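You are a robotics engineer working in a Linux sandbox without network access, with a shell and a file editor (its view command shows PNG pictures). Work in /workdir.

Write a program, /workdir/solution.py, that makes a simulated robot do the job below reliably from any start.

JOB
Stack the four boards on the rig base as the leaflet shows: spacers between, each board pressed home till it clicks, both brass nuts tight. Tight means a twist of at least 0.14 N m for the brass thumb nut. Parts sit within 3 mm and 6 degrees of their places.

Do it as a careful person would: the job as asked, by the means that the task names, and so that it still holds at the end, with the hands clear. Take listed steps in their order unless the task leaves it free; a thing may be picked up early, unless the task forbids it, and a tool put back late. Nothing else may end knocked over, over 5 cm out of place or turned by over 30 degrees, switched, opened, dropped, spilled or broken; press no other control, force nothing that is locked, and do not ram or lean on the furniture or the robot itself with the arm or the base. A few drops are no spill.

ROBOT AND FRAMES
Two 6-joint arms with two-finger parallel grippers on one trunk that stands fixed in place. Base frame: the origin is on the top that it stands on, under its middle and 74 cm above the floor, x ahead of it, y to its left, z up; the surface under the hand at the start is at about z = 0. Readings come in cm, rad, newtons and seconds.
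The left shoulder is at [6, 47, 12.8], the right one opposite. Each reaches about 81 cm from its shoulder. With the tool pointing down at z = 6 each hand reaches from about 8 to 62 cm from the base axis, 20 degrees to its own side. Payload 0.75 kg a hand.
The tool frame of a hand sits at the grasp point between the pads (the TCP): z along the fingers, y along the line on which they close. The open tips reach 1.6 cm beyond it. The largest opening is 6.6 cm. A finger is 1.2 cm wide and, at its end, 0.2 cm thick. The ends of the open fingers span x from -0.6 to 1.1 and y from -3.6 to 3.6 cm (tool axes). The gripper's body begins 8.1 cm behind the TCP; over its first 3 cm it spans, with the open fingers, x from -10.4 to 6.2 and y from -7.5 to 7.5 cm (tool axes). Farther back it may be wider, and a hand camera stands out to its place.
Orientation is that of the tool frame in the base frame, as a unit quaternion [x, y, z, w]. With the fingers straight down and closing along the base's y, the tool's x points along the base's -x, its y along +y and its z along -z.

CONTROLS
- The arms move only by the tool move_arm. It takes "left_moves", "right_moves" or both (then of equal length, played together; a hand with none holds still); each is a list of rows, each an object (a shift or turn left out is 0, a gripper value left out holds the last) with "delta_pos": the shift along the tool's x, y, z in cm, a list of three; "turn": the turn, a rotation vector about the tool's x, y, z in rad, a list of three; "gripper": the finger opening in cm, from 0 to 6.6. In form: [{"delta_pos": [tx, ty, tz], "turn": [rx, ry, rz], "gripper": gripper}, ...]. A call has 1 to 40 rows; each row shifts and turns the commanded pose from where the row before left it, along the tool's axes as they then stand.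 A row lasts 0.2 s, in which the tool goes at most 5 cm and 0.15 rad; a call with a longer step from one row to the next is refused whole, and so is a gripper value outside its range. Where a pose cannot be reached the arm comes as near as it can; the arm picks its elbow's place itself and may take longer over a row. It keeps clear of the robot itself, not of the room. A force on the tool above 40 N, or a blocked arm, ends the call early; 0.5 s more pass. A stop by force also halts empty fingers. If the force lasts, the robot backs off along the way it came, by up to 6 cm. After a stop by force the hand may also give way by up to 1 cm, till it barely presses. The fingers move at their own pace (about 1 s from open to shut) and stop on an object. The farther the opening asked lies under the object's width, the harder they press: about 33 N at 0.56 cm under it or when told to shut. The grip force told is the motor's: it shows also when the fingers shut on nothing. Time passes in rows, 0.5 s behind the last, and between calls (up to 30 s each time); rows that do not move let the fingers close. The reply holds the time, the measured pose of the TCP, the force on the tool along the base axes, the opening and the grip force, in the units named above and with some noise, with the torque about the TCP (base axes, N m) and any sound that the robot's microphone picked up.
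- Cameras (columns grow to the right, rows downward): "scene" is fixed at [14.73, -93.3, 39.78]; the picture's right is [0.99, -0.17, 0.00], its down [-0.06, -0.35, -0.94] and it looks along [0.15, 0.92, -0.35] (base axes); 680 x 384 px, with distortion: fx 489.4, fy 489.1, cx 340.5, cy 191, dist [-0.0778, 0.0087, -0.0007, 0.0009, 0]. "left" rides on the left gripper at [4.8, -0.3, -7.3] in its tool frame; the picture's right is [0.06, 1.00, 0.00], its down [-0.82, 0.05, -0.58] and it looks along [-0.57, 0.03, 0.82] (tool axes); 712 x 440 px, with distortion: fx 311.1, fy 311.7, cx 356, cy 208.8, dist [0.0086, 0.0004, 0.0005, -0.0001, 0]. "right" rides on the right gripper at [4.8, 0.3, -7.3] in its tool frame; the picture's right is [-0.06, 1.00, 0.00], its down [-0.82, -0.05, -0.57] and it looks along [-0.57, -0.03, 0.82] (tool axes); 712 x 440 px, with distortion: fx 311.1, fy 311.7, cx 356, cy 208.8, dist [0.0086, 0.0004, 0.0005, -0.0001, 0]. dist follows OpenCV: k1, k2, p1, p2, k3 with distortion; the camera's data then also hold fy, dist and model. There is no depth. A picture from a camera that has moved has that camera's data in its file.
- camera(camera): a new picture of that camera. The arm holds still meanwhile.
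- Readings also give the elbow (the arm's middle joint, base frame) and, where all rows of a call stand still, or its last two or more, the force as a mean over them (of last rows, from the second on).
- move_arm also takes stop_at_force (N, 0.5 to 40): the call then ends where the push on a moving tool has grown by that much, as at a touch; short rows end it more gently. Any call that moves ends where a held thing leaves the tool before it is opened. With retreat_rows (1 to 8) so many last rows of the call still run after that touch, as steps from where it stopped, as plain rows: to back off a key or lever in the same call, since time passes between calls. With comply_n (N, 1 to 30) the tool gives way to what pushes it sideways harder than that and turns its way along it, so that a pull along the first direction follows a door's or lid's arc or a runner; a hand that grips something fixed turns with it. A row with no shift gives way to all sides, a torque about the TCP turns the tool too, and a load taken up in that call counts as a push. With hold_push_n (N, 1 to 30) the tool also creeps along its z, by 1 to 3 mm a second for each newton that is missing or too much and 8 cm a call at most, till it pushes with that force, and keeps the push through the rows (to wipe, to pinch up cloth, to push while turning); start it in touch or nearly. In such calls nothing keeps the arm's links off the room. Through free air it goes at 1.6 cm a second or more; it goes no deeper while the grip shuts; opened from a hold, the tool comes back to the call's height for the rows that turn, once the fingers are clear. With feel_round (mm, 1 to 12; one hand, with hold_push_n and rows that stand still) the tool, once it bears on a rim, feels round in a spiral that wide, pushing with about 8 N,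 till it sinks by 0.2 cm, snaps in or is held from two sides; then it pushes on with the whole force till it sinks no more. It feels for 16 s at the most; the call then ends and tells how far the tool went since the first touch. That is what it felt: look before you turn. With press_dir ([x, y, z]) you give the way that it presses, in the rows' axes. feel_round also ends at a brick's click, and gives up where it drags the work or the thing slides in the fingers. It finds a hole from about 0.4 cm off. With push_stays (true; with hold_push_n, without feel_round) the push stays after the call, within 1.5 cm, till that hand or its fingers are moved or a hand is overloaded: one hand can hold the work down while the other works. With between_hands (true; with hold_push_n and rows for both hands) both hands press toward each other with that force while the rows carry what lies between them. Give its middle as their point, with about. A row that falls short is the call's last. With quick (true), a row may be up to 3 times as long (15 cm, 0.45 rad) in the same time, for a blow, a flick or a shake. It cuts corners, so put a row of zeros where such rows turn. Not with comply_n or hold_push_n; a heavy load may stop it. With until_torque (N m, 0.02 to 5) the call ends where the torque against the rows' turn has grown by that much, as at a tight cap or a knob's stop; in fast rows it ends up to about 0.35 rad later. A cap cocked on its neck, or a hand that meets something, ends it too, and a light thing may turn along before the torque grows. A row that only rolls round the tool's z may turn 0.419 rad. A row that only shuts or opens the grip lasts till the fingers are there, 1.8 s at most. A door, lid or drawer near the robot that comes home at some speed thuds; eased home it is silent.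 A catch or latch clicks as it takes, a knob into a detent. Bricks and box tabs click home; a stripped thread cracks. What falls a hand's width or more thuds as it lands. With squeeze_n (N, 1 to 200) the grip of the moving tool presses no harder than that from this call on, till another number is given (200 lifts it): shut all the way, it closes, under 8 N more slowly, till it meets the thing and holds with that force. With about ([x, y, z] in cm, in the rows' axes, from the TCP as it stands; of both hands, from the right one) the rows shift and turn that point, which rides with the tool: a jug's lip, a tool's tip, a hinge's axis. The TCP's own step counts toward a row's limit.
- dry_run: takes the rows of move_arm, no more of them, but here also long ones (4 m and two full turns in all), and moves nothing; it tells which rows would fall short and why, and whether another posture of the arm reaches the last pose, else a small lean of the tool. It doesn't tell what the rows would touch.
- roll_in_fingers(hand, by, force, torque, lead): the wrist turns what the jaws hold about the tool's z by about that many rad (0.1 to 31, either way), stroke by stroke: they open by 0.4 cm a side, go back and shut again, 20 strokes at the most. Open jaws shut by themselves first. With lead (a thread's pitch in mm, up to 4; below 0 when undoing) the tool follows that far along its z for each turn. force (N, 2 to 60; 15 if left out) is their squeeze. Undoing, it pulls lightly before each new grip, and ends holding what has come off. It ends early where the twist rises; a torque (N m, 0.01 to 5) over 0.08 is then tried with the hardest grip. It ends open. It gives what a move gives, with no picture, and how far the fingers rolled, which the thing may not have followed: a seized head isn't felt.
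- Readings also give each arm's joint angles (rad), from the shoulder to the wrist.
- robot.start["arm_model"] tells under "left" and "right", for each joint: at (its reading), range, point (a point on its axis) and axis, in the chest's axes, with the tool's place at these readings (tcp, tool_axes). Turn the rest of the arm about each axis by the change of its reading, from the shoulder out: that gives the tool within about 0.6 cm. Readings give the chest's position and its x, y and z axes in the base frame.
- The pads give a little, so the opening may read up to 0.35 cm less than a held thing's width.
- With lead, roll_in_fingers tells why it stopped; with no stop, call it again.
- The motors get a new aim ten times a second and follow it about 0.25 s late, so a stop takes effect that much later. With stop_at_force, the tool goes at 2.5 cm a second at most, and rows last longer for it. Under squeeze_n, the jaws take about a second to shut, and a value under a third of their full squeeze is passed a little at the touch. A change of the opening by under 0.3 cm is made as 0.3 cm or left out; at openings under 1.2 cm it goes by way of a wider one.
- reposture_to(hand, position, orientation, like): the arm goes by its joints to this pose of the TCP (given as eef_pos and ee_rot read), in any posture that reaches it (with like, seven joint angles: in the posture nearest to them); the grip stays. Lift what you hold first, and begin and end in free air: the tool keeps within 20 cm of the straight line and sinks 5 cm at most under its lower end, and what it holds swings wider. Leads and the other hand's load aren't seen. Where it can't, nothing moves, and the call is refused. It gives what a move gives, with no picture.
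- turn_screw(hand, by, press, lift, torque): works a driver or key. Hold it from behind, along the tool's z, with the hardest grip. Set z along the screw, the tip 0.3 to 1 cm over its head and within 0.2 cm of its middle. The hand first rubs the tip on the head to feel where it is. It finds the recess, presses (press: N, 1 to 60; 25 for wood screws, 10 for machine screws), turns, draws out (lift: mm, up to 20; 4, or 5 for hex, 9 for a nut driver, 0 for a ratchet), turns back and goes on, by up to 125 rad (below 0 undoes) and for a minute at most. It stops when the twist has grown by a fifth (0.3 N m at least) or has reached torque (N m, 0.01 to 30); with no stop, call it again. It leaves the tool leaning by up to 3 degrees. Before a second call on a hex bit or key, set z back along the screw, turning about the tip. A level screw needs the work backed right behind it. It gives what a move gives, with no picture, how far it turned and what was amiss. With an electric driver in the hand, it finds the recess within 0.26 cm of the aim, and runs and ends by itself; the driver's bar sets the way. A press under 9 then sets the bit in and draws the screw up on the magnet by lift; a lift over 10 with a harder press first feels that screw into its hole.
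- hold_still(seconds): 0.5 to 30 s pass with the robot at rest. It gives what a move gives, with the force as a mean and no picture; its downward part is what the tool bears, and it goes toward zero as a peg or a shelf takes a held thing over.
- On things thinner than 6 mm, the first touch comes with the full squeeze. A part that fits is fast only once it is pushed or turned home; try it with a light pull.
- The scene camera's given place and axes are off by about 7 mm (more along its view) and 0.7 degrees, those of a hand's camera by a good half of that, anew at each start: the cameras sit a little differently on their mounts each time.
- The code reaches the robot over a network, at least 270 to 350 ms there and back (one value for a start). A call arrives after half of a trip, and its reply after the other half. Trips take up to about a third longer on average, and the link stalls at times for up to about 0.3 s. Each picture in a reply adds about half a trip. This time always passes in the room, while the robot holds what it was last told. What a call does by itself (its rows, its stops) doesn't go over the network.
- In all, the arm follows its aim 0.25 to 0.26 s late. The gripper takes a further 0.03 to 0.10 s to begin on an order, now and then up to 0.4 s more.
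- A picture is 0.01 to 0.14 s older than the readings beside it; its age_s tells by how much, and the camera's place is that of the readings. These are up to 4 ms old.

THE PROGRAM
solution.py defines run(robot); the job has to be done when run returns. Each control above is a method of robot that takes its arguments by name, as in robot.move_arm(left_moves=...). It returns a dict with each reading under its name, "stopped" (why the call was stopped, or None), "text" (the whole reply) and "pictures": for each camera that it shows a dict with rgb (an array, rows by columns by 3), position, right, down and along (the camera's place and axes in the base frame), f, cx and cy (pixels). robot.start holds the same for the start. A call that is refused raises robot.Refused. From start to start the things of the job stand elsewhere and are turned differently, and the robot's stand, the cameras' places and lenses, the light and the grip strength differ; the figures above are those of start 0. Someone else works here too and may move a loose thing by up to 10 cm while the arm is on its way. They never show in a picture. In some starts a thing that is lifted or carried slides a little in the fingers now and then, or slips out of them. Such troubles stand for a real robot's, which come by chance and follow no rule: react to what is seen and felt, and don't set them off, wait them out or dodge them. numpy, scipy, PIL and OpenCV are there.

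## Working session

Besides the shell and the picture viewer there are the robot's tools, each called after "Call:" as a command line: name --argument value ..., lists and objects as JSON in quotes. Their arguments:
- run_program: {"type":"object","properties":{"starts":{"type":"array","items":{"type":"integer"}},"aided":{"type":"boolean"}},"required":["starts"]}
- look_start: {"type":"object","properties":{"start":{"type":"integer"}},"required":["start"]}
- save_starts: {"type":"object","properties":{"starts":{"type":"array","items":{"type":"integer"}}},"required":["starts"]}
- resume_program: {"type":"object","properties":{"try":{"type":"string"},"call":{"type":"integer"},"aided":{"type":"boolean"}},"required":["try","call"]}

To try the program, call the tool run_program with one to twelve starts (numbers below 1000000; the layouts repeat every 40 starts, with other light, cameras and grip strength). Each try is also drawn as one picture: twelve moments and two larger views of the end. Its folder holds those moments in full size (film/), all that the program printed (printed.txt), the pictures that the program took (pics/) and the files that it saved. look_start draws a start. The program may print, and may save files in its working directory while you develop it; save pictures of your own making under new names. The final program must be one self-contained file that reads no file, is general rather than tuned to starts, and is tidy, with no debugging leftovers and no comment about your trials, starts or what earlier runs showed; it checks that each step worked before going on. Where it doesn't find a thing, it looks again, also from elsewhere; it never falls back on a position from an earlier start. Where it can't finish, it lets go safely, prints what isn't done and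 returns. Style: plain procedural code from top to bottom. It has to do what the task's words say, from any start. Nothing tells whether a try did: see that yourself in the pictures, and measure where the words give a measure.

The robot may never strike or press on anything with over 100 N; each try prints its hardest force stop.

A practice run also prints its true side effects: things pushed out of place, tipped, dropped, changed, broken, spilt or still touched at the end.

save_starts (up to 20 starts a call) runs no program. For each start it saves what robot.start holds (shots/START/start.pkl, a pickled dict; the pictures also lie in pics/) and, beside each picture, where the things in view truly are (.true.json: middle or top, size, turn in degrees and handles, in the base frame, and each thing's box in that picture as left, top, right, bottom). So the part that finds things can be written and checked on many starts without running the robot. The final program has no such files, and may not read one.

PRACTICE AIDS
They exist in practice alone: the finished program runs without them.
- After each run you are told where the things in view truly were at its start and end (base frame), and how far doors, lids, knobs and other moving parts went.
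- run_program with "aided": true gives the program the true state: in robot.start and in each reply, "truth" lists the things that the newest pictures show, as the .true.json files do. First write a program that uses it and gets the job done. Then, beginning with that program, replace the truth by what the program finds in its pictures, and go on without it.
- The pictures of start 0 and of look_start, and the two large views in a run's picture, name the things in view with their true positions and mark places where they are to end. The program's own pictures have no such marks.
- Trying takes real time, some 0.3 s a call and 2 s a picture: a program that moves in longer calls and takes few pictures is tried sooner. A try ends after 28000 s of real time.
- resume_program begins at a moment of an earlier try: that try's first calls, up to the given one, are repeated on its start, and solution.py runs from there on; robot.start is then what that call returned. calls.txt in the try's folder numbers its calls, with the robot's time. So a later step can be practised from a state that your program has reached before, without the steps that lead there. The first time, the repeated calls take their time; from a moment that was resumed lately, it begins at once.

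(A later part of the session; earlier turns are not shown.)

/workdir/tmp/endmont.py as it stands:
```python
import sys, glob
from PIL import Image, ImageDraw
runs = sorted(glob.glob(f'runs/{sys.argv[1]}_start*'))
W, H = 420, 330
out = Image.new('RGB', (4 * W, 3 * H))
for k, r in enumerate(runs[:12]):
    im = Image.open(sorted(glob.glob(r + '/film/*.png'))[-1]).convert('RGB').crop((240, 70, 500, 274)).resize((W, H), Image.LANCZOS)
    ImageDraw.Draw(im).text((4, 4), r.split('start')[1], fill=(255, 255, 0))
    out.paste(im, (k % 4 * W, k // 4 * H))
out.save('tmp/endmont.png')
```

Call:
run_program --starts '[3516,3557,3598,3639,3680,3721,3762,3803,3844,3885,3926,3967]'

```text
start 3516: the program ran to its end; ended at 991 s after 499 calls; force stops 0; side effects: none; picture: runs/057_start3516/film.png
truly, at the start (base frame, cm): nylon spacer middle [17.2, -10.6, 0.8], turned -54.0 degrees; nylon spacer middle [16.1, -29.0, 0.8], turned -82.0 degrees; nylon spacer middle [12.7, -11.7, 0.8], turned -111.0 degrees; nylon spacer middle [12.8, -31.0, 0.8], turned -65.0 degrees; nylon spacer middle [21.6, -4.6, 0.8], turned -142.0 degrees; nylon spacer middle [18.8, -32.7, 0.8], turned -111.0 degrees; nylon spacer middle [14.2, -5.9, 0.8], turned -133.0 degrees; nylon spacer middle [22.2, -32.0, 0.8], turned -100.0 degrees; green rig board middle [37.0, -39.5, 1.1], turned -83.0 degrees; red rig board middle [27.9, -3.8, 1.1], turned -90.0 degrees; blue rig board middle [28.3, -36.1, 1.1], turned -97.0 degrees; white rig board middle [36.2, -4.8, 1.1], turned -87.0 degrees; brass thumb nut middle [14.9, -23.9, 0.9], turned 137.0 degrees; brass thumb nut middle [20.9, -18.6, 0.9], turned -33.0 degrees; thumb nut middle [23.0, 36.2, 11.4], turned -90.0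 degrees; leaflet middle [54.5, -32.1, 13.3], turned -84.0 degrees
truly, at the end (base frame, cm): nylon spacer middle [29.8, -26.2, 6.0], turned -141.0 degrees; nylon spacer middle [29.8, -26.1, 2.6], turned 143.0 degrees; nylon spacer middle [29.8, -26.2, 4.3], turned -161.0 degrees; nylon spacer middle [29.8, -26.2, 7.7], turned 145.0 degrees; green rig board middle [30.5, -22.0, 3.5], turned -91.0 degrees; red rig board middle [30.5, -22.0, 5.2], turned -91.0 degrees; blue rig board middle [30.5, -22.0, 6.9], turned -90.0 degrees; white rig board middle [30.5, -22.0, 8.6], turned -90.0 degrees; brass thumb nut middle [29.8, -26.2, 9.5], turned 53.0 degrees; brass thumb nut middle [29.9, -17.8, 9.5], turned -40.0 degrees; thumb nut middle [23.0, 36.2, 11.4], turned -90.0 degrees; rig base middle [30.5, -22.0, 4.8], turned -91.0 degrees; cage lid middle [23.0, 29.0, 11.5], turned -90.0 degrees; card stand middle [22.0, 44.0, 2.2], turned -90.0 degrees; leaflet middle [59.0, 29.0, 13.3], turned -90.0 degrees; leaflet middle [54.5, -32.1, 13.3], turned -84.0 degrees
The nut on the right rod is tightened with a twist of 0.33 N m.
The nut on the left rod is tightened with a twist of 0.39 N m.
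The four boards are stacked and clicked home, and both nuts are tight.

start 3557: the program ran to its end; ended at 1064 s after 554 calls; force stops 0; side effects: none; picture: runs/057_start3557/film.png
truly, at the start (base frame, cm): nylon spacer middle [30.9, -8.3, 0.8], turned -74.0 degrees; nylon spacer middle [27.8, -26.3, 0.8], turned -98.0 degrees; nylon spacer middle [23.2, -12.8, 0.8], turned -101.0 degrees; nylon spacer middle [15.0, -23.4, 0.8], turned -123.0 degrees; nylon spacer middle [22.4, -6.7, 0.8], turned -69.0 degrees; nylon spacer middle [19.2, -40.9, 0.8], turned 42.0 degrees; nylon spacer middle [16.2, -9.6, 0.8], turned -118.0 degrees; nylon spacer middle [24.6, -43.8, 0.8], turned -102.0 degrees; green rig board middle [43.5, -38.7, 1.1], turned -58.0 degrees; red rig board middle [37.3, -2.4, 1.1], turned -78.0 degrees; blue rig board middle [33.4, -40.5, 1.1], turned -94.0 degrees; white rig board middle [47.3, -15.5, 1.1], turned -90.0 degrees; brass thumb nut middle [27.3, -19.8, 0.9], turned -88.0 degrees; brass thumb nut middle [21.8, -19.4, 0.9], turned -11.0 degrees; thumb nut middle [28.0, 36.2, 11.4], turned -90.0 degrees; cage lid middle [28.0, 29.0, 11.5], turned -90.0 degrees
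truly, at the end (base frame, cm): nylon spacer middle [34.9, -26.1, 2.6], turned -135.0 degrees; nylon spacer middle [34.8, -26.1, 4.3], turned -106.0 degrees; nylon spacer middle [34.9, -26.1, 6.0], turned 169.0 degrees; nylon spacer middle [34.9, -26.1, 7.7], turned -128.0 degrees; green rig board middle [35.5, -21.9, 3.5], turned -90.0 degrees; red rig board middle [35.5, -21.9, 5.2], turned -90.0 degrees; blue rig board middle [35.5, -21.9, 6.9], turned -90.0 degrees; white rig board middle [35.5, -21.9, 8.6], turned -91.0 degrees; brass thumb nut middle [34.9, -26.1, 9.5], turned -90.0 degrees; brass thumb nut middle [35.0, -17.7, 9.5], turned -72.0 degrees; thumb nut middle [28.0, 36.2, 11.4], turned -90.0 degrees; cage lid middle [28.0, 29.0, 11.5], turned -90.0 degrees; card stand middle [27.0, 44.0, 2.2], turned -90.0 degrees; rig base middle [35.5, -21.9, 4.8], turned -90.0 degrees; card cage middle [28.0, 29.0, 5.8], turned -90.0 degrees; thumb nut middle [28.0, 21.8, 11.4], turned -90.0 degrees
The nut on the right rod is tightened with a twist of 0.34 N m.
The nut on the left rod is tightened with a twist of 0.28 N m.
The four boards are stacked and clicked home, and both nuts are tight.

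start 3598: the program ran to its end; ended at 949 s after 485 calls; force stops 0; side effects: none; picture: runs/057_start3598/film.png
truly, at the start (base frame, cm): nylon spacer middle [16.7, -27.6, 0.8], turned -102.0 degrees; nylon spacer middle [21.6, -31.9, 0.8], turned -99.0 degrees; nylon spacer middle [22.1, -28.4, 0.8], turned -67.0 degrees; nylon spacer middle [20.8, -8.0, 0.8], turned -59.0 degrees; nylon spacer middle [31.3, -47.2, 0.8], turned -79.0 degrees; green rig board middle [37.0, -40.3, 1.1], turned -87.0 degrees; red rig board middle [27.2, -4.3, 1.1], turned -92.0 degrees; blue rig board middle [27.1, -39.3, 1.1], turned -97.0 degrees; white rig board middle [37.7, -7.8, 1.1], turned -83.0 degrees; brass thumb nut middle [16.3, -19.4, 0.9], turned -77.0 degrees; brass thumb nut middle [21.6, -21.9, 0.9], turned -87.0 degrees; thumb nut middle [23.0, 36.2, 11.4], turned -90.0 degrees; processor card middle [23.0, 33.2, 6.6], turned -90.0 degrees; card stand middle [22.0, 44.0, 2.2], turned -90.0 degrees; cage lid middle [23.0, 29.0, 11.5], turned -90.0 degrees; new card middle [23.0, 30.4, 6.6], turned -90.0 degrees
truly, at the end (base frame, cm): nylon spacer middle [29.8, -26.1, 6.0], turned -168.0 degrees; nylon spacer middle [29.8, -26.1, 7.7], turned -179.0 degrees; nylon spacer middle [29.8, -26.1, 4.3], turned -92.0 degrees; nylon spacer middle [29.9, -26.1, 2.6], turned -82.0 degrees; green rig board middle [30.5, -21.9, 3.5], turned -91.0 degrees; red rig board middle [30.5, -21.9, 5.2], turned -91.0 degrees; blue rig board middle [30.5, -21.9, 6.9], turned -91.0 degrees; white rig board middle [30.5, -21.9, 8.6], turned -91.0 degrees; brass thumb nut middle [29.8, -26.1, 9.5], turned -151.0 degrees; brass thumb nut middle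 [29.9, -17.7, 9.5], turned -105.0 degrees; thumb nut middle [23.0, 36.2, 11.4], turned -90.0 degrees; processor card middle [23.0, 33.2, 6.6], turned -90.0 degrees; card stand middle [22.0, 44.0, 2.2], turned -90.0 degrees; cage lid middle [23.0, 29.0, 11.5], turned -90.0 degrees; new card middle [23.0, 30.4, 6.6], turned -90.0 degrees; rig base middle [30.5, -21.9, 4.8], turned -90.0 degrees
The nut on the right rod is tightened with a twist of 0.35 N m.
The nut on the left rod is tightened with a twist of 0.26 N m.
The four boards are stacked and clicked home, and both nuts are tight.

start 3639: the program ran to its end; ended at 931 s after 488 calls; force stops 0; side effects: none; picture: runs/057_start3639/film.png
truly, at the start (base frame, cm): nylon spacer middle [30.9, -12.7, 0.8], turned 30.0 degrees; nylon spacer middle [24.6, -36.5, 0.8], turned -109.0 degrees; green rig board middle [43.3, -37.7, 1.1], turned -95.0 degrees; red rig board middle [33.9, -3.9, 1.1], turned -90.0 degrees; blue rig board middle [34.1, -39.9, 1.1], turned -77.0 degrees; white rig board middle [42.4, -5.9, 1.1], turned -98.0 degrees; brass thumb nut middle [26.2, -19.5, 0.9], turned -73.0 degrees; brass thumb nut middle [21.5, -23.9, 0.9], turned -82.0 degrees; thumb nut middle [28.0, 36.2, 11.4], turned -90.0 degrees; processor card middle [28.0, 33.2, 6.6], turned -90.0 degrees; cage lid middle [28.0, 29.0, 11.5], turned -90.0 degrees; new card middle [28.0, 30.4, 6.6], turned -90.0 degrees; card stand middle [27.0, 44.0, 2.2], turned -90.0 degrees; program card middle [28.0, 27.6, 6.6], turned -90.0 degrees; card cage middle [28.0, 29.0, 5.8], turned -90.0 degrees; thumb nut middle [28.0, 21.8, 11.4], turned -90.0 degrees
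truly, at the end (base frame, cm): nylon spacer middle [34.7, -26.1, 6.0], turned -110.0 degrees; green rig board middle [35.4, -21.9, 3.5], turned -91.0 degrees; red rig board middle [35.4, -21.9, 5.2], turned -91.0 degrees; blue rig board middle [35.4, -21.9, 6.9], turned -91.0 degrees; white rig board middle [35.4, -21.9, 8.6], turned -91.0 degrees; brass thumb nut middle [34.9, -17.7, 9.5], turned -93.0 degrees; brass thumb nut middle [34.7, -26.1, 9.5], turned -150.0 degrees; thumb nut middle [28.0, 36.2, 11.4], turned -90.0 degrees; processor card middle [28.0, 33.2, 6.6], turned -90.0 degrees; cage lid middle [28.0, 29.0, 11.5], turned -90.0 degrees; new card middle [28.0, 30.4, 6.6], turned -90.0 degrees; card stand middle [27.0, 44.0, 2.2], turned -90.0 degrees; program card middle [28.0, 27.6, 6.6], turned -90.0 degrees; rig base middle [35.4, -21.9, 4.8], turned -91.0 degrees; card cage middle [28.0, 29.0, 5.8], turned -90.0 degrees; thumb nut middle [28.0, 21.8, 11.4], turned -90.0 degrees
The nut on the right rod is tightened with a twist of 0.32 N m.
The nut on the left rod is tightened with a twist of 0.31 N m.
The four boards are stacked and clicked home, and both nuts are tight.

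start 3680: the program ran to its end; ended at 988 s after 512 calls; force stops 0; side effects: none; picture: runs/057_start3680/film.png
truly, at the start (base frame, cm): nylon spacer middle [17.9, -22.2, 0.8], turned -118.0 degrees; nylon spacer middle [25.3, -23.9, 0.8], turned -116.0 degrees; nylon spacer middle [25.8, -13.7, 0.8], turned -59.0 degrees; nylon spacer middle [16.2, -27.7, 0.8], turned -119.0 degrees; nylon spacer middle [19.0, -18.4, 0.8], turned -109.0 degrees; nylon spacer middle [28.0, -29.1, 0.8], turned -72.0 degrees; nylon spacer middle [21.8, -1.8, 0.8], turned 18.0 degrees; nylon spacer middle [18.7, -34.9, 0.8], turned 158.0 degrees; green rig board middle [42.8, -36.8, 1.1], turned -76.0 degrees; red rig board middle [33.4, -4.6, 1.1], turned -94.0 degrees; blue rig board middle [34.1, -38.7, 1.1], turned -86.0 degrees; white rig board middle [41.9, -7.4, 1.1], turned -92.0 degrees; brass thumb nut middle [27.8, -19.2, 0.9], turned -92.0 degrees; brass thumb nut middle [19.9, -27.4, 0.9], turned -171.0 degrees; red tray middle [28.3, 11.4, 1.3], turned -90.0 degrees; thumb nut middle [28.0, 21.8, 11.4], turned -90.0 degrees
truly, at the end (base frame, cm): nylon spacer middle [34.9, -17.9, 4.3], turned -134.0 degrees; nylon spacer middle [34.8, -26.3, 2.6], turned -73.0 degrees; nylon spacer middle [34.8, -26.3, 7.7], turned -178.0 degrees; nylon spacer middle [34.9, -17.8, 2.6], turned -91.0 degrees; nylon spacer middle [34.8, -26.3, 4.3], turned -46.0 degrees; nylon spacer middle [34.8, -26.3, 6.0], turned 113.0 degrees; green rig board middle [35.5, -22.0, 3.5], turned -91.0 degrees; red rig board middle [35.5, -22.0, 5.2], turned -91.0 degrees; blue rig board middle [35.5, -22.0, 6.9], turned -91.0 degrees; white rig board middle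 [35.5, -22.0, 8.6], turned -91.0 degrees; brass thumb nut middle [35.0, -17.8, 9.5], turned -104.0 degrees; brass thumb nut middle [34.9, -26.2, 9.5], turned 120.0 degrees; thumb nut middle [28.0, 36.2, 11.4], turned -90.0 degrees; cage lid middle [28.0, 29.0, 11.5], turned -90.0 degrees; card stand middle [27.0, 44.0, 2.2], turned -90.0 degrees; thumb nut middle [28.0, 21.8, 11.4], turned -90.0 degrees
The nut on the right rod is tightened with a twist of 0.31 N m.
The nut on the left rod is tightened with a twist of 0.27 N m.
The four boards are stacked and clicked home, and both nuts are tight.

start 3721: the program ran to its end; ended at 934 s after 500 calls; force stops 0; side effects: none; picture: runs/057_start3721/film.png
truly, at the start (base frame, cm): nylon spacer middle [23.7, -26.5, 0.8], turned -57.0 degrees; nylon spacer middle [26.8, -22.6, 0.8], turned -101.0 degrees; nylon spacer middle [15.4, -19.8, 0.8], turned -123.0 degrees; nylon spacer middle [18.7, -34.0, 0.8], turned -76.0 degrees; nylon spacer middle [27.3, -6.3, 0.8], turned -83.0 degrees; nylon spacer middle [24.7, -38.8, 0.8], turned 152.0 degrees; nylon spacer middle [24.2, -1.7, 0.8], turned 99.0 degrees; nylon spacer middle [20.4, -37.7, 0.8], turned -97.0 degrees; green rig board middle [43.1, -37.2, 1.1], turned 48.0 degrees; red rig board middle [34.6, -5.3, 1.1], turned -70.0 degrees; blue rig board middle [32.6, -38.4, 1.1], turned -88.0 degrees; white rig board middle [44.2, -2.5, 1.1], turned -99.0 degrees; brass thumb nut middle [26.3, -17.9, 0.9], turned -106.0 degrees; brass thumb nut middle [20.8, -19.6, 0.9], turned -84.0 degrees; red tray middle [28.3, 11.4, 1.3], turned -90.0 degrees; thumb nut middle [28.0, 21.8, 11.4], turned -90.0 degrees
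truly, at the end (base frame, cm): nylon spacer middle [34.9, -26.2, 7.7], turned -103.0 degrees; nylon spacer middle [34.9, -26.2, 2.6], turned -140.0 degrees; nylon spacer middle [34.9, -26.2, 4.3], turned 33.0 degrees; nylon spacer middle [34.9, -26.1, 6.0], turned -134.0 degrees; green rig board middle [35.5, -22.0, 3.5], turned -90.0 degrees; red rig board middle [35.5, -22.0, 5.2], turned -90.0 degrees; blue rig board middle [35.5, -22.0, 6.9], turned -90.0 degrees; white rig board middle [35.5, -22.0, 8.6], turned -90.0 degrees; brass thumb nut middle [34.9, -26.2, 9.5], turned -131.0 degrees; brass thumb nut middle [34.9, -17.8, 9.5], turned -146.0 degrees; thumb nut middle [28.0, 36.2, 11.4], turned -90.0 degrees; cage lid middle [28.0, 29.0, 11.5], turned -90.0 degrees; card stand middle [27.0, 44.0, 2.2], turned -90.0 degrees; thumb nut middle [28.0, 21.8, 11.4], turned -90.0 degrees; card cage middle [28.0, 29.0, 5.8], turned -90.0 degrees; rig base middle [35.5, -22.0, 4.8], turned -90.0 degrees
The nut on the right rod is tightened with a twist of 0.33 N m.
The nut on the left rod is tightened with a twist of 0.34 N m.
The four boards are stacked and clicked home, and both nuts are tight.

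start 3762: the program ran to its end; ended at 968 s after 512 calls; force stops 0; side effects: none; picture: runs/057_start3762/film.png
truly, at the start (base frame, cm): nylon spacer middle [24.0, -14.7, 0.8], turned -81.0 degrees; nylon spacer middle [28.7, -31.6, 0.8], turned -103.0 degrees; nylon spacer middle [25.3, -11.4, 0.8], turned -74.0 degrees; nylon spacer middle [20.9, -33.0, 0.8], turned -113.0 degrees; nylon spacer middle [37.9, -10.3, 0.8], turned -63.0 degrees; nylon spacer middle [16.4, -27.5, 0.8], turned -91.0 degrees; nylon spacer middle [18.1, -11.4, 0.8], turned -66.0 degrees; nylon spacer middle [17.5, -42.5, 0.8], turned 17.0 degrees; green rig board middle [46.6, -40.4, 1.1], turned -90.0 degrees; red rig board middle [33.5, -2.7, 1.1], turned -94.0 degrees; blue rig board middle [37.1, -37.3, 1.1], turned -59.0 degrees; white rig board middle [45.0, -6.4, 1.1], turned 110.0 degrees; brass thumb nut middle [20.9, -19.1, 0.9], turned 61.0 degrees; brass thumb nut middle [22.5, -24.2, 0.9], turned -100.0 degrees; thumb nut middle [28.0, 36.2, 11.4], turned -90.0 degrees; cage lid middle [28.0, 29.0, 11.5], turned -90.0 degrees
truly, at the end (base frame, cm): nylon spacer middle [34.9, -26.1, 4.3], turned -128.0 degrees; nylon spacer middle [34.8, -26.1, 6.0], turned -156.0 degrees; nylon spacer middle [34.8, -26.2, 2.6], turned 33.0 degrees; nylon spacer middle [34.8, -26.2, 7.7], turned -124.0 degrees; green rig board middle [35.5, -22.0, 3.5], turned -91.0 degrees; red rig board middle [35.5, -22.0, 5.2], turned -91.0 degrees; blue rig board middle [35.5, -22.0, 6.9], turned -91.0 degrees; white rig board middle [35.5, -22.0, 8.6], turned -91.0 degrees; brass thumb nut middle [34.9, -26.2, 9.5], turned 5.0 degrees; brass thumb nut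 middle [35.0, -17.8, 9.5], turned -179.0 degrees; thumb nut middle [28.0, 36.2, 11.4], turned -90.0 degrees; cage lid middle [28.0, 29.0, 11.5], turned -90.0 degrees; rig base middle [35.5, -22.0, 4.8], turned -91.0 degrees; card stand middle [27.0, 44.0, 2.2], turned -90.0 degrees; thumb nut middle [28.0, 21.8, 11.4], turned -90.0 degrees; card cage middle [28.0, 29.0, 5.8], turned -90.0 degrees
The nut on the right rod is tightened with a twist of 0.32 N m.
The nut on the left rod is tightened with a twist of 0.40 N m.
The four boards are stacked and clicked home, and both nuts are tight.

start 3803: the program ran to its end; ended at 1019 s after 528 calls; force stops 0; side effects: none; picture: runs/057_start3803/film.png
truly, at the start (base frame, cm): nylon spacer middle [17.7, -17.0, 0.8], turned 66.0 degrees; nylon spacer middle [24.1, -33.1, 0.8], turned -101.0 degrees; nylon spacer middle [13.3, -14.7, 0.8], turned -16.0 degrees; nylon spacer middle [17.4, -22.7, 0.8], turned -34.0 degrees; nylon spacer middle [14.2, -7.7, 0.8], turned -103.0 degrees; nylon spacer middle [22.9, 3.1, 0.8], turned 173.0 degrees; nylon spacer middle [31.2, -32.7, 0.8], turned -124.0 degrees; green rig board middle [37.4, -40.4, 1.1], turned -80.0 degrees; red rig board middle [28.9, -5.1, 1.1], turned -86.0 degrees; blue rig board middle [27.1, -40.8, 1.1], turned -90.0 degrees; white rig board middle [38.8, -6.7, 1.1], turned -91.0 degrees; brass thumb nut middle [21.8, -17.7, 0.9], turned -65.0 degrees; brass thumb nut middle [21.8, -24.0, 0.9], turned -88.0 degrees; red tray middle [23.3, 11.4, 1.3], turned -90.0 degrees; thumb nut middle [23.0, 21.8, 11.4], turned -90.0 degrees; rig base middle [30.5, -22.0, 4.8], turned -90.0 degrees
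truly, at the end (base frame, cm): nylon spacer middle [29.9, -17.7, 4.3], turned 20.0 degrees; nylon spacer middle [29.9, -17.6, 7.7], turned -71.0 degrees; nylon spacer middle [29.9, -26.1, 6.0], turned -91.0 degrees; nylon spacer middle [29.9, -26.1, 7.7], turned 180.0 degrees; nylon spacer middle [29.9, -17.7, 6.0], turned 167.0 degrees; nylon spacer middle [29.9, -26.1, 4.3], turned 94.0 degrees; nylon spacer middle [29.9, -17.6, 2.6], turned 145.0 degrees; green rig board middle [30.5, -21.9, 3.5], turned -90.0 degrees; red rig board middle [30.5, -21.9, 5.2], turned -90.0 degrees; blue rig board middle [30.5, -21.9, 6.9], turned -90.0 degrees; white rig board middle [30.5, -21.9, 8.6], turned -90.0 degrees; brass thumb nut middle [29.9, -17.7, 9.5], turned -69.0 degrees; brass thumb nut middle [29.9, -26.1, 9.5], turned -90.0 degrees; cage lid middle [23.0, 29.0, 11.5], turned -90.0 degrees; program card middle [23.0, 27.6, 6.6], turned -90.0 degrees; thumb nut middle [23.0, 21.8, 11.4], turned -90.0 degrees
The nut on the right rod is tightened with a twist of 0.34 N m.
The nut on the left rod is tightened with a twist of 0.35 N m.
The four boards are stacked and clicked home, and both nuts are tight.

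start 3844: the program ran to its end; ended at 964 s after 508 calls; force stops 0; side effects: none; picture: runs/057_start3844/film.png
truly, at the start (base frame, cm): nylon spacer middle [21.6, -20.3, 0.8], turned -58.0 degrees; nylon spacer middle [29.7, -41.2, 0.8], turned -119.0 degrees; nylon spacer middle [27.5, -19.4, 0.8], turned -74.0 degrees; nylon spacer middle [26.5, -36.5, 0.8], turned -71.0 degrees; nylon spacer middle [24.2, -12.3, 0.8], turned -93.0 degrees; nylon spacer middle [37.9, -50.5, 0.8], turned -113.0 degrees; nylon spacer middle [38.0, 0.5, 0.8], turned 108.0 degrees; nylon spacer middle [29.1, -48.1, 0.8], turned 179.0 degrees; green rig board middle [45.9, -43.7, 1.1], turned -97.0 degrees; red rig board middle [35.0, -10.4, 1.1], turned -106.0 degrees; blue rig board middle [36.0, -41.8, 1.1], turned -86.0 degrees; white rig board middle [46.5, -13.7, 1.1], turned -95.0 degrees; brass thumb nut middle [27.4, -25.2, 0.9], turned -106.0 degrees; brass thumb nut middle [22.6, -25.3, 0.9], turned -78.0 degrees; thumb nut middle [28.0, 31.2, 11.4], turned -90.0 degrees; card stand middle [27.0, 39.0, 2.2], turned -90.0 degrees
truly, at the end (base frame, cm): nylon spacer middle [34.9, -31.2, 7.7], turned -118.0 degrees; nylon spacer middle [34.9, -31.2, 2.6], turned -140.0 degrees; nylon spacer middle [34.9, -31.2, 6.0], turned -93.0 degrees; nylon spacer middle [34.9, -31.2, 4.3], turned -180.0 degrees; green rig board middle [35.5, -27.0, 3.5], turned -90.0 degrees; red rig board middle [35.5, -27.0, 5.2], turned -90.0 degrees; blue rig board middle [35.5, -27.0, 6.9], turned -90.0 degrees; white rig board middle [35.5, -27.0, 8.6], turned -90.0 degrees; brass thumb nut middle [34.9, -31.2, 9.5], turned -120.0 degrees; brass thumb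 nut middle [35.0, -22.8, 9.5], turned -135.0 degrees; rig base middle [35.5, -27.0, 4.8], turned -90.0 degrees; card stand middle [27.0, 39.0, 2.2], turned -90.0 degrees; cage lid middle [28.0, 24.0, 11.5], turned -90.0 degrees; card cage middle [28.0, 24.0, 5.8], turned -90.0 degrees; thumb nut middle [28.0, 16.8, 11.4], turned -90.0 degrees; leaflet middle [64.0, 24.0, 13.3], turned -90.0 degrees
The nut on the right rod is tightened with a twist of 0.47 N m.
The nut on the left rod is tightened with a twist of 0.45 N m.
The four boards are stacked and clicked home, and both nuts are tight.

start 3885: the program ran to its end; ended at 1020 s after 533 calls; force stops 0; side effects: none; picture: runs/057_start3885/film.png
truly, at the start (base frame, cm): nylon spacer middle [29.7, -7.2, 0.8], turned 53.0 degrees; nylon spacer middle [26.9, -26.0, 0.8], turned -77.0 degrees; nylon spacer middle [26.4, -14.4, 0.8], turned -75.0 degrees; nylon spacer middle [25.2, -29.7, 0.8], turned -113.0 degrees; nylon spacer middle [14.3, -11.2, 0.8], turned -60.0 degrees; nylon spacer middle [21.8, -34.6, 0.8], turned -113.0 degrees; nylon spacer middle [23.7, -3.8, 0.8], turned -109.0 degrees; nylon spacer middle [18.1, -41.4, 0.8], turned -92.0 degrees; green rig board middle [43.1, -36.0, 1.1], turned -103.0 degrees; red rig board middle [35.7, -4.2, 1.1], turned -95.0 degrees; blue rig board middle [33.5, -38.3, 1.1], turned -73.0 degrees; white rig board middle [43.6, -1.6, 1.1], turned -91.0 degrees; brass thumb nut middle [26.7, -18.7, 0.9], turned -97.0 degrees; brass thumb nut middle [21.1, -22.4, 0.9], turned -41.0 degrees; thumb nut middle [28.0, 36.2, 11.4], turned -90.0 degrees; card stand middle [27.0, 44.0, 2.2], turned -90.0 degrees
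truly, at the end (base frame, cm): nylon spacer middle [34.9, -26.1, 2.6], turned 1.0 degrees; nylon spacer middle [35.0, -26.1, 6.0], turned -89.0 degrees; nylon spacer middle [35.0, -26.2, 4.3], turned -77.0 degrees; nylon spacer middle [35.0, -26.2, 7.7], turned -179.0 degrees; green rig board middle [35.5, -21.9, 3.5], turned -90.0 degrees; red rig board middle [35.5, -21.9, 5.2], turned -90.0 degrees; blue rig board middle [35.5, -21.9, 6.9], turned -90.0 degrees; white rig board middle [35.5, -21.9, 8.6], turned -90.0 degrees; brass thumb nut middle [34.9, -26.1, 9.5], turned -104.0 degrees; brass thumb nut middle [34.9, -17.7, 9.5], turned -87.0 degrees; thumb nut middle [28.0, 36.2, 11.4], turned -90.0 degrees; card stand middle [27.0, 44.0, 2.2], turned -90.0 degrees; cage lid middle [28.0, 29.0, 11.5], turned -90.0 degrees; card cage middle [28.0, 29.0, 5.8], turned -90.0 degrees; thumb nut middle [28.0, 21.8, 11.4], turned -90.0 degrees; rig base middle [35.5, -21.9, 4.8], turned -90.0 degrees
The nut on the right rod is tightened with a twist of 0.31 N m.
The nut on the left rod is tightened with a twist of 0.37 N m.
The four boards are stacked and clicked home, and both nuts are tight.

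start 3926: the program ran to its end; ended at 1042 s after 530 calls; force stops 0; side effects: none; picture: runs/057_start3926/film.png
truly, at the start (base frame, cm): nylon spacer middle [18.7, -18.7, 0.8], turned -65.0 degrees; nylon spacer middle [22.2, -30.9, 0.8], turned -102.0 degrees; nylon spacer middle [25.5, -8.4, 0.8], turned -99.0 degrees; nylon spacer middle [19.3, -29.8, 0.8], turned -108.0 degrees; nylon spacer middle [18.5, -11.5, 0.8], turned -23.0 degrees; nylon spacer middle [25.8, -30.4, 0.8], turned -114.0 degrees; nylon spacer middle [35.6, -11.2, 0.8], turned -96.0 degrees; nylon spacer middle [37.6, -46.3, 0.8], turned -71.0 degrees; green rig board middle [44.9, -40.6, 1.1], turned -82.0 degrees; red rig board middle [33.1, -2.1, 1.1], turned -99.0 degrees; blue rig board middle [34.3, -38.3, 1.1], turned -108.0 degrees; white rig board middle [46.3, -11.4, 1.1], turned -84.0 degrees; brass thumb nut middle [25.3, -19.4, 0.9], turned 161.0 degrees; brass thumb nut middle [24.5, -25.5, 0.9], turned -95.0 degrees; red tray middle [28.3, 11.4, 1.3], turned -90.0 degrees; thumb nut middle [28.0, 21.8, 11.4], turned -90.0 degrees
truly, at the end (base frame, cm): nylon spacer middle [34.9, -26.1, 6.0], turned -127.0 degrees; nylon spacer middle [35.0, -26.1, 4.3], turned -164.0 degrees; nylon spacer middle [34.9, -26.1, 7.7], turned -90.0 degrees; nylon spacer middle [34.9, -17.7, 2.6], turned -1.0 degrees; nylon spacer middle [34.9, -26.1, 2.6], turned -74.0 degrees; green rig board middle [35.5, -21.9, 3.5], turned -90.0 degrees; red rig board middle [35.5, -21.9, 5.2], turned -90.0 degrees; blue rig board middle [35.5, -21.9, 6.9], turned -90.0 degrees; white rig board middle [35.5, -21.9, 8.6], turned -90.0 degrees; brass thumb nut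 middle [34.9, -17.7, 9.5], turned 152.0 degrees; brass thumb nut middle [34.9, -26.1, 9.5], turned -134.0 degrees; thumb nut middle [28.0, 36.2, 11.4], turned -90.0 degrees; cage lid middle [28.0, 29.0, 11.5], turned -90.0 degrees; card stand middle [27.0, 44.0, 2.2], turned -90.0 degrees; thumb nut middle [28.0, 21.8, 11.4], turned -90.0 degrees; card cage middle [28.0, 29.0, 5.8], turned -90.0 degrees
The nut on the right rod is tightened with a twist of 0.29 N m.
The nut on the left rod is tightened with a twist of 0.27 N m.
The four boards are stacked and clicked home, and both nuts are tight.

start 3967: the program ran to its end; ended at 1007 s after 531 calls; force stops 0; side effects: none; picture: runs/057_start3967/film.png
truly, at the start (base frame, cm): nylon spacer middle [11.3, -34.7, 0.8], turned -82.0 degrees; green rig board middle [36.8, -32.2, 1.1], turned -88.0 degrees; red rig board middle [28.6, -1.7, 1.1], turned -100.0 degrees; blue rig board middle [28.4, -32.0, 1.1], turned -87.0 degrees; white rig board middle [36.7, 3.8, 1.1], turned -88.0 degrees; brass thumb nut middle [19.4, -12.9, 0.9], turned -66.0 degrees; brass thumb nut middle [17.9, -21.5, 0.9], turned -89.0 degrees; thumb nut middle [23.0, 41.2, 11.4], turned -90.0 degrees; cage lid middle [23.0, 34.0, 11.5], turned -90.0 degrees; processor card middle [23.0, 38.2, 6.6], turned -90.0 degrees; new card middle [23.0, 35.4, 6.6], turned -90.0 degrees; program card middle [23.0, 32.6, 6.6], turned -90.0 degrees; leaflet middle [59.0, 34.0, 13.3], turned -90.0 degrees; card stand middle [22.0, 49.0, 2.2], turned -90.0 degrees; thumb nut middle [23.0, 26.8, 11.4], turned -90.0 degrees; serial card middle [23.0, 29.8, 6.6], turned -90.0 degrees
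truly, at the end (base frame, cm): nylon spacer middle [29.8, -21.2, 6.0], turned 179.0 degrees; nylon spacer middle [29.9, -21.2, 7.7], turned -164.0 degrees; nylon spacer middle [29.9, -21.2, 2.6], turned 176.0 degrees; nylon spacer middle [29.9, -21.1, 4.3], turned -155.0 degrees; green rig board middle [30.5, -17.0, 3.5], turned -90.0 degrees; red rig board middle [30.5, -17.0, 5.2], turned -90.0 degrees; blue rig board middle [30.5, -17.0, 6.9], turned -90.0 degrees; white rig board middle [30.5, -17.0, 8.6], turned -90.0 degrees; brass thumb nut middle [29.9, -12.8, 9.5], turned -106.0 degrees; brass thumb nut middle [29.9, -21.2, 9.5], turned -150.0 degrees; thumb nut middle [23.0, 41.2, 11.4], turned -90.0 degrees; cage lid middle [23.0, 34.0, 11.5], turned -90.0 degrees; processor card middle [23.0, 38.2, 6.6], turned -90.0 degrees; new card middle [23.0, 35.4, 6.6], turned -90.0 degrees; program card middle [23.0, 32.6, 6.6], turned -90.0 degrees; leaflet middle [59.0, 34.0, 13.3], turned -90.0 degrees
The nut on the right rod is tightened with a twist of 0.41 N m.
The nut on the left rod is tightened with a twist of 0.32 N m.
The four boards are stacked and clicked home, and both nuts are tight.
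```

```bash
cd /workdir && for d in runs/057_*; do echo "== $d"; cat $d/printed.txt; done; python3 tmp/endmont.py 057; ls runs/057_start3516
```

```text
== runs/057_start3516
The nut on the right rod is tightened with a twist of 0.33 N m.
The nut on the left rod is tightened with a twist of 0.39 N m.
The four boards are stacked and clicked home, and both nuts are tight.
== runs/057_start3557
The nut on the right rod is tightened with a twist of 0.34 N m.
The nut on the left rod is tightened with a twist of 0.28 N m.
The four boards are stacked and clicked home, and both nuts are tight.
== runs/057_start3598
The nut on the right rod is tightened with a twist of 0.35 N m.
The nut on the left rod is tightened with a twist of 0.26 N m.
The four boards are stacked and clicked home, and both nuts are tight.
== runs/057_start3639
The nut on the right rod is tightened with a twist of 0.32 N m.
The nut on the left rod is tightened with a twist of 0.31 N m.
The four boards are stacked and clicked home, and both nuts are tight.
== runs/057_start3680
The nut on the right rod is tightened with a twist of 0.31 N m.
The nut on the left rod is tightened with a twist of 0.27 N m.
The four boards are stacked and clicked home, and both nuts are tight.
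== runs/057_start3721
The nut on the right rod is tightened with a twist of 0.33 N m.
The nut on the left rod is tightened with a twist of 0.34 N m.
The four boards are stacked and clicked home, and both nuts are tight.
== runs/057_start3762
The nut on the right rod is tightened with a twist of 0.32 N m.
The nut on the left rod is tightened with a twist of 0.40 N m.
The four boards are stacked and clicked home, and both nuts are tight.
== runs/057_start3803
The nut on the right rod is tightened with a twist of 0.34 N m.
The nut on the left rod is tightened with a twist of 0.35 N m.
The four boards are stacked and clicked home, and both nuts are tight.
== runs/057_start3844
The nut on the right rod is tightened with a twist of 0.47 N m.
The nut on the left rod is tightened with a twist of 0.45 N m.
The four boards are stacked and clicked home, and both nuts are tight.
== runs/057_start3885
The nut on the right rod is tightened with a twist of 0.31 N m.
The nut on the left rod is tightened with a twist of 0.37 N m.
The four boards are stacked and clicked home, and both nuts are tight.
== runs/057_start3926
The nut on the right rod is tightened with a twist of 0.29 N m.
The nut on the left rod is tightened with a twist of 0.27 N m.
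The four boards are stacked and clicked home, and both nuts are tight.
== runs/057_start3967
The nut on the right rod is tightened with a twist of 0.41 N m.
The nut on the left rod is tightened with a twist of 0.32 N m.
The four boards are stacked and clicked home, and both nuts are tight.
calls.txt
film
film.png
pics
printed.txt
solution.py
```

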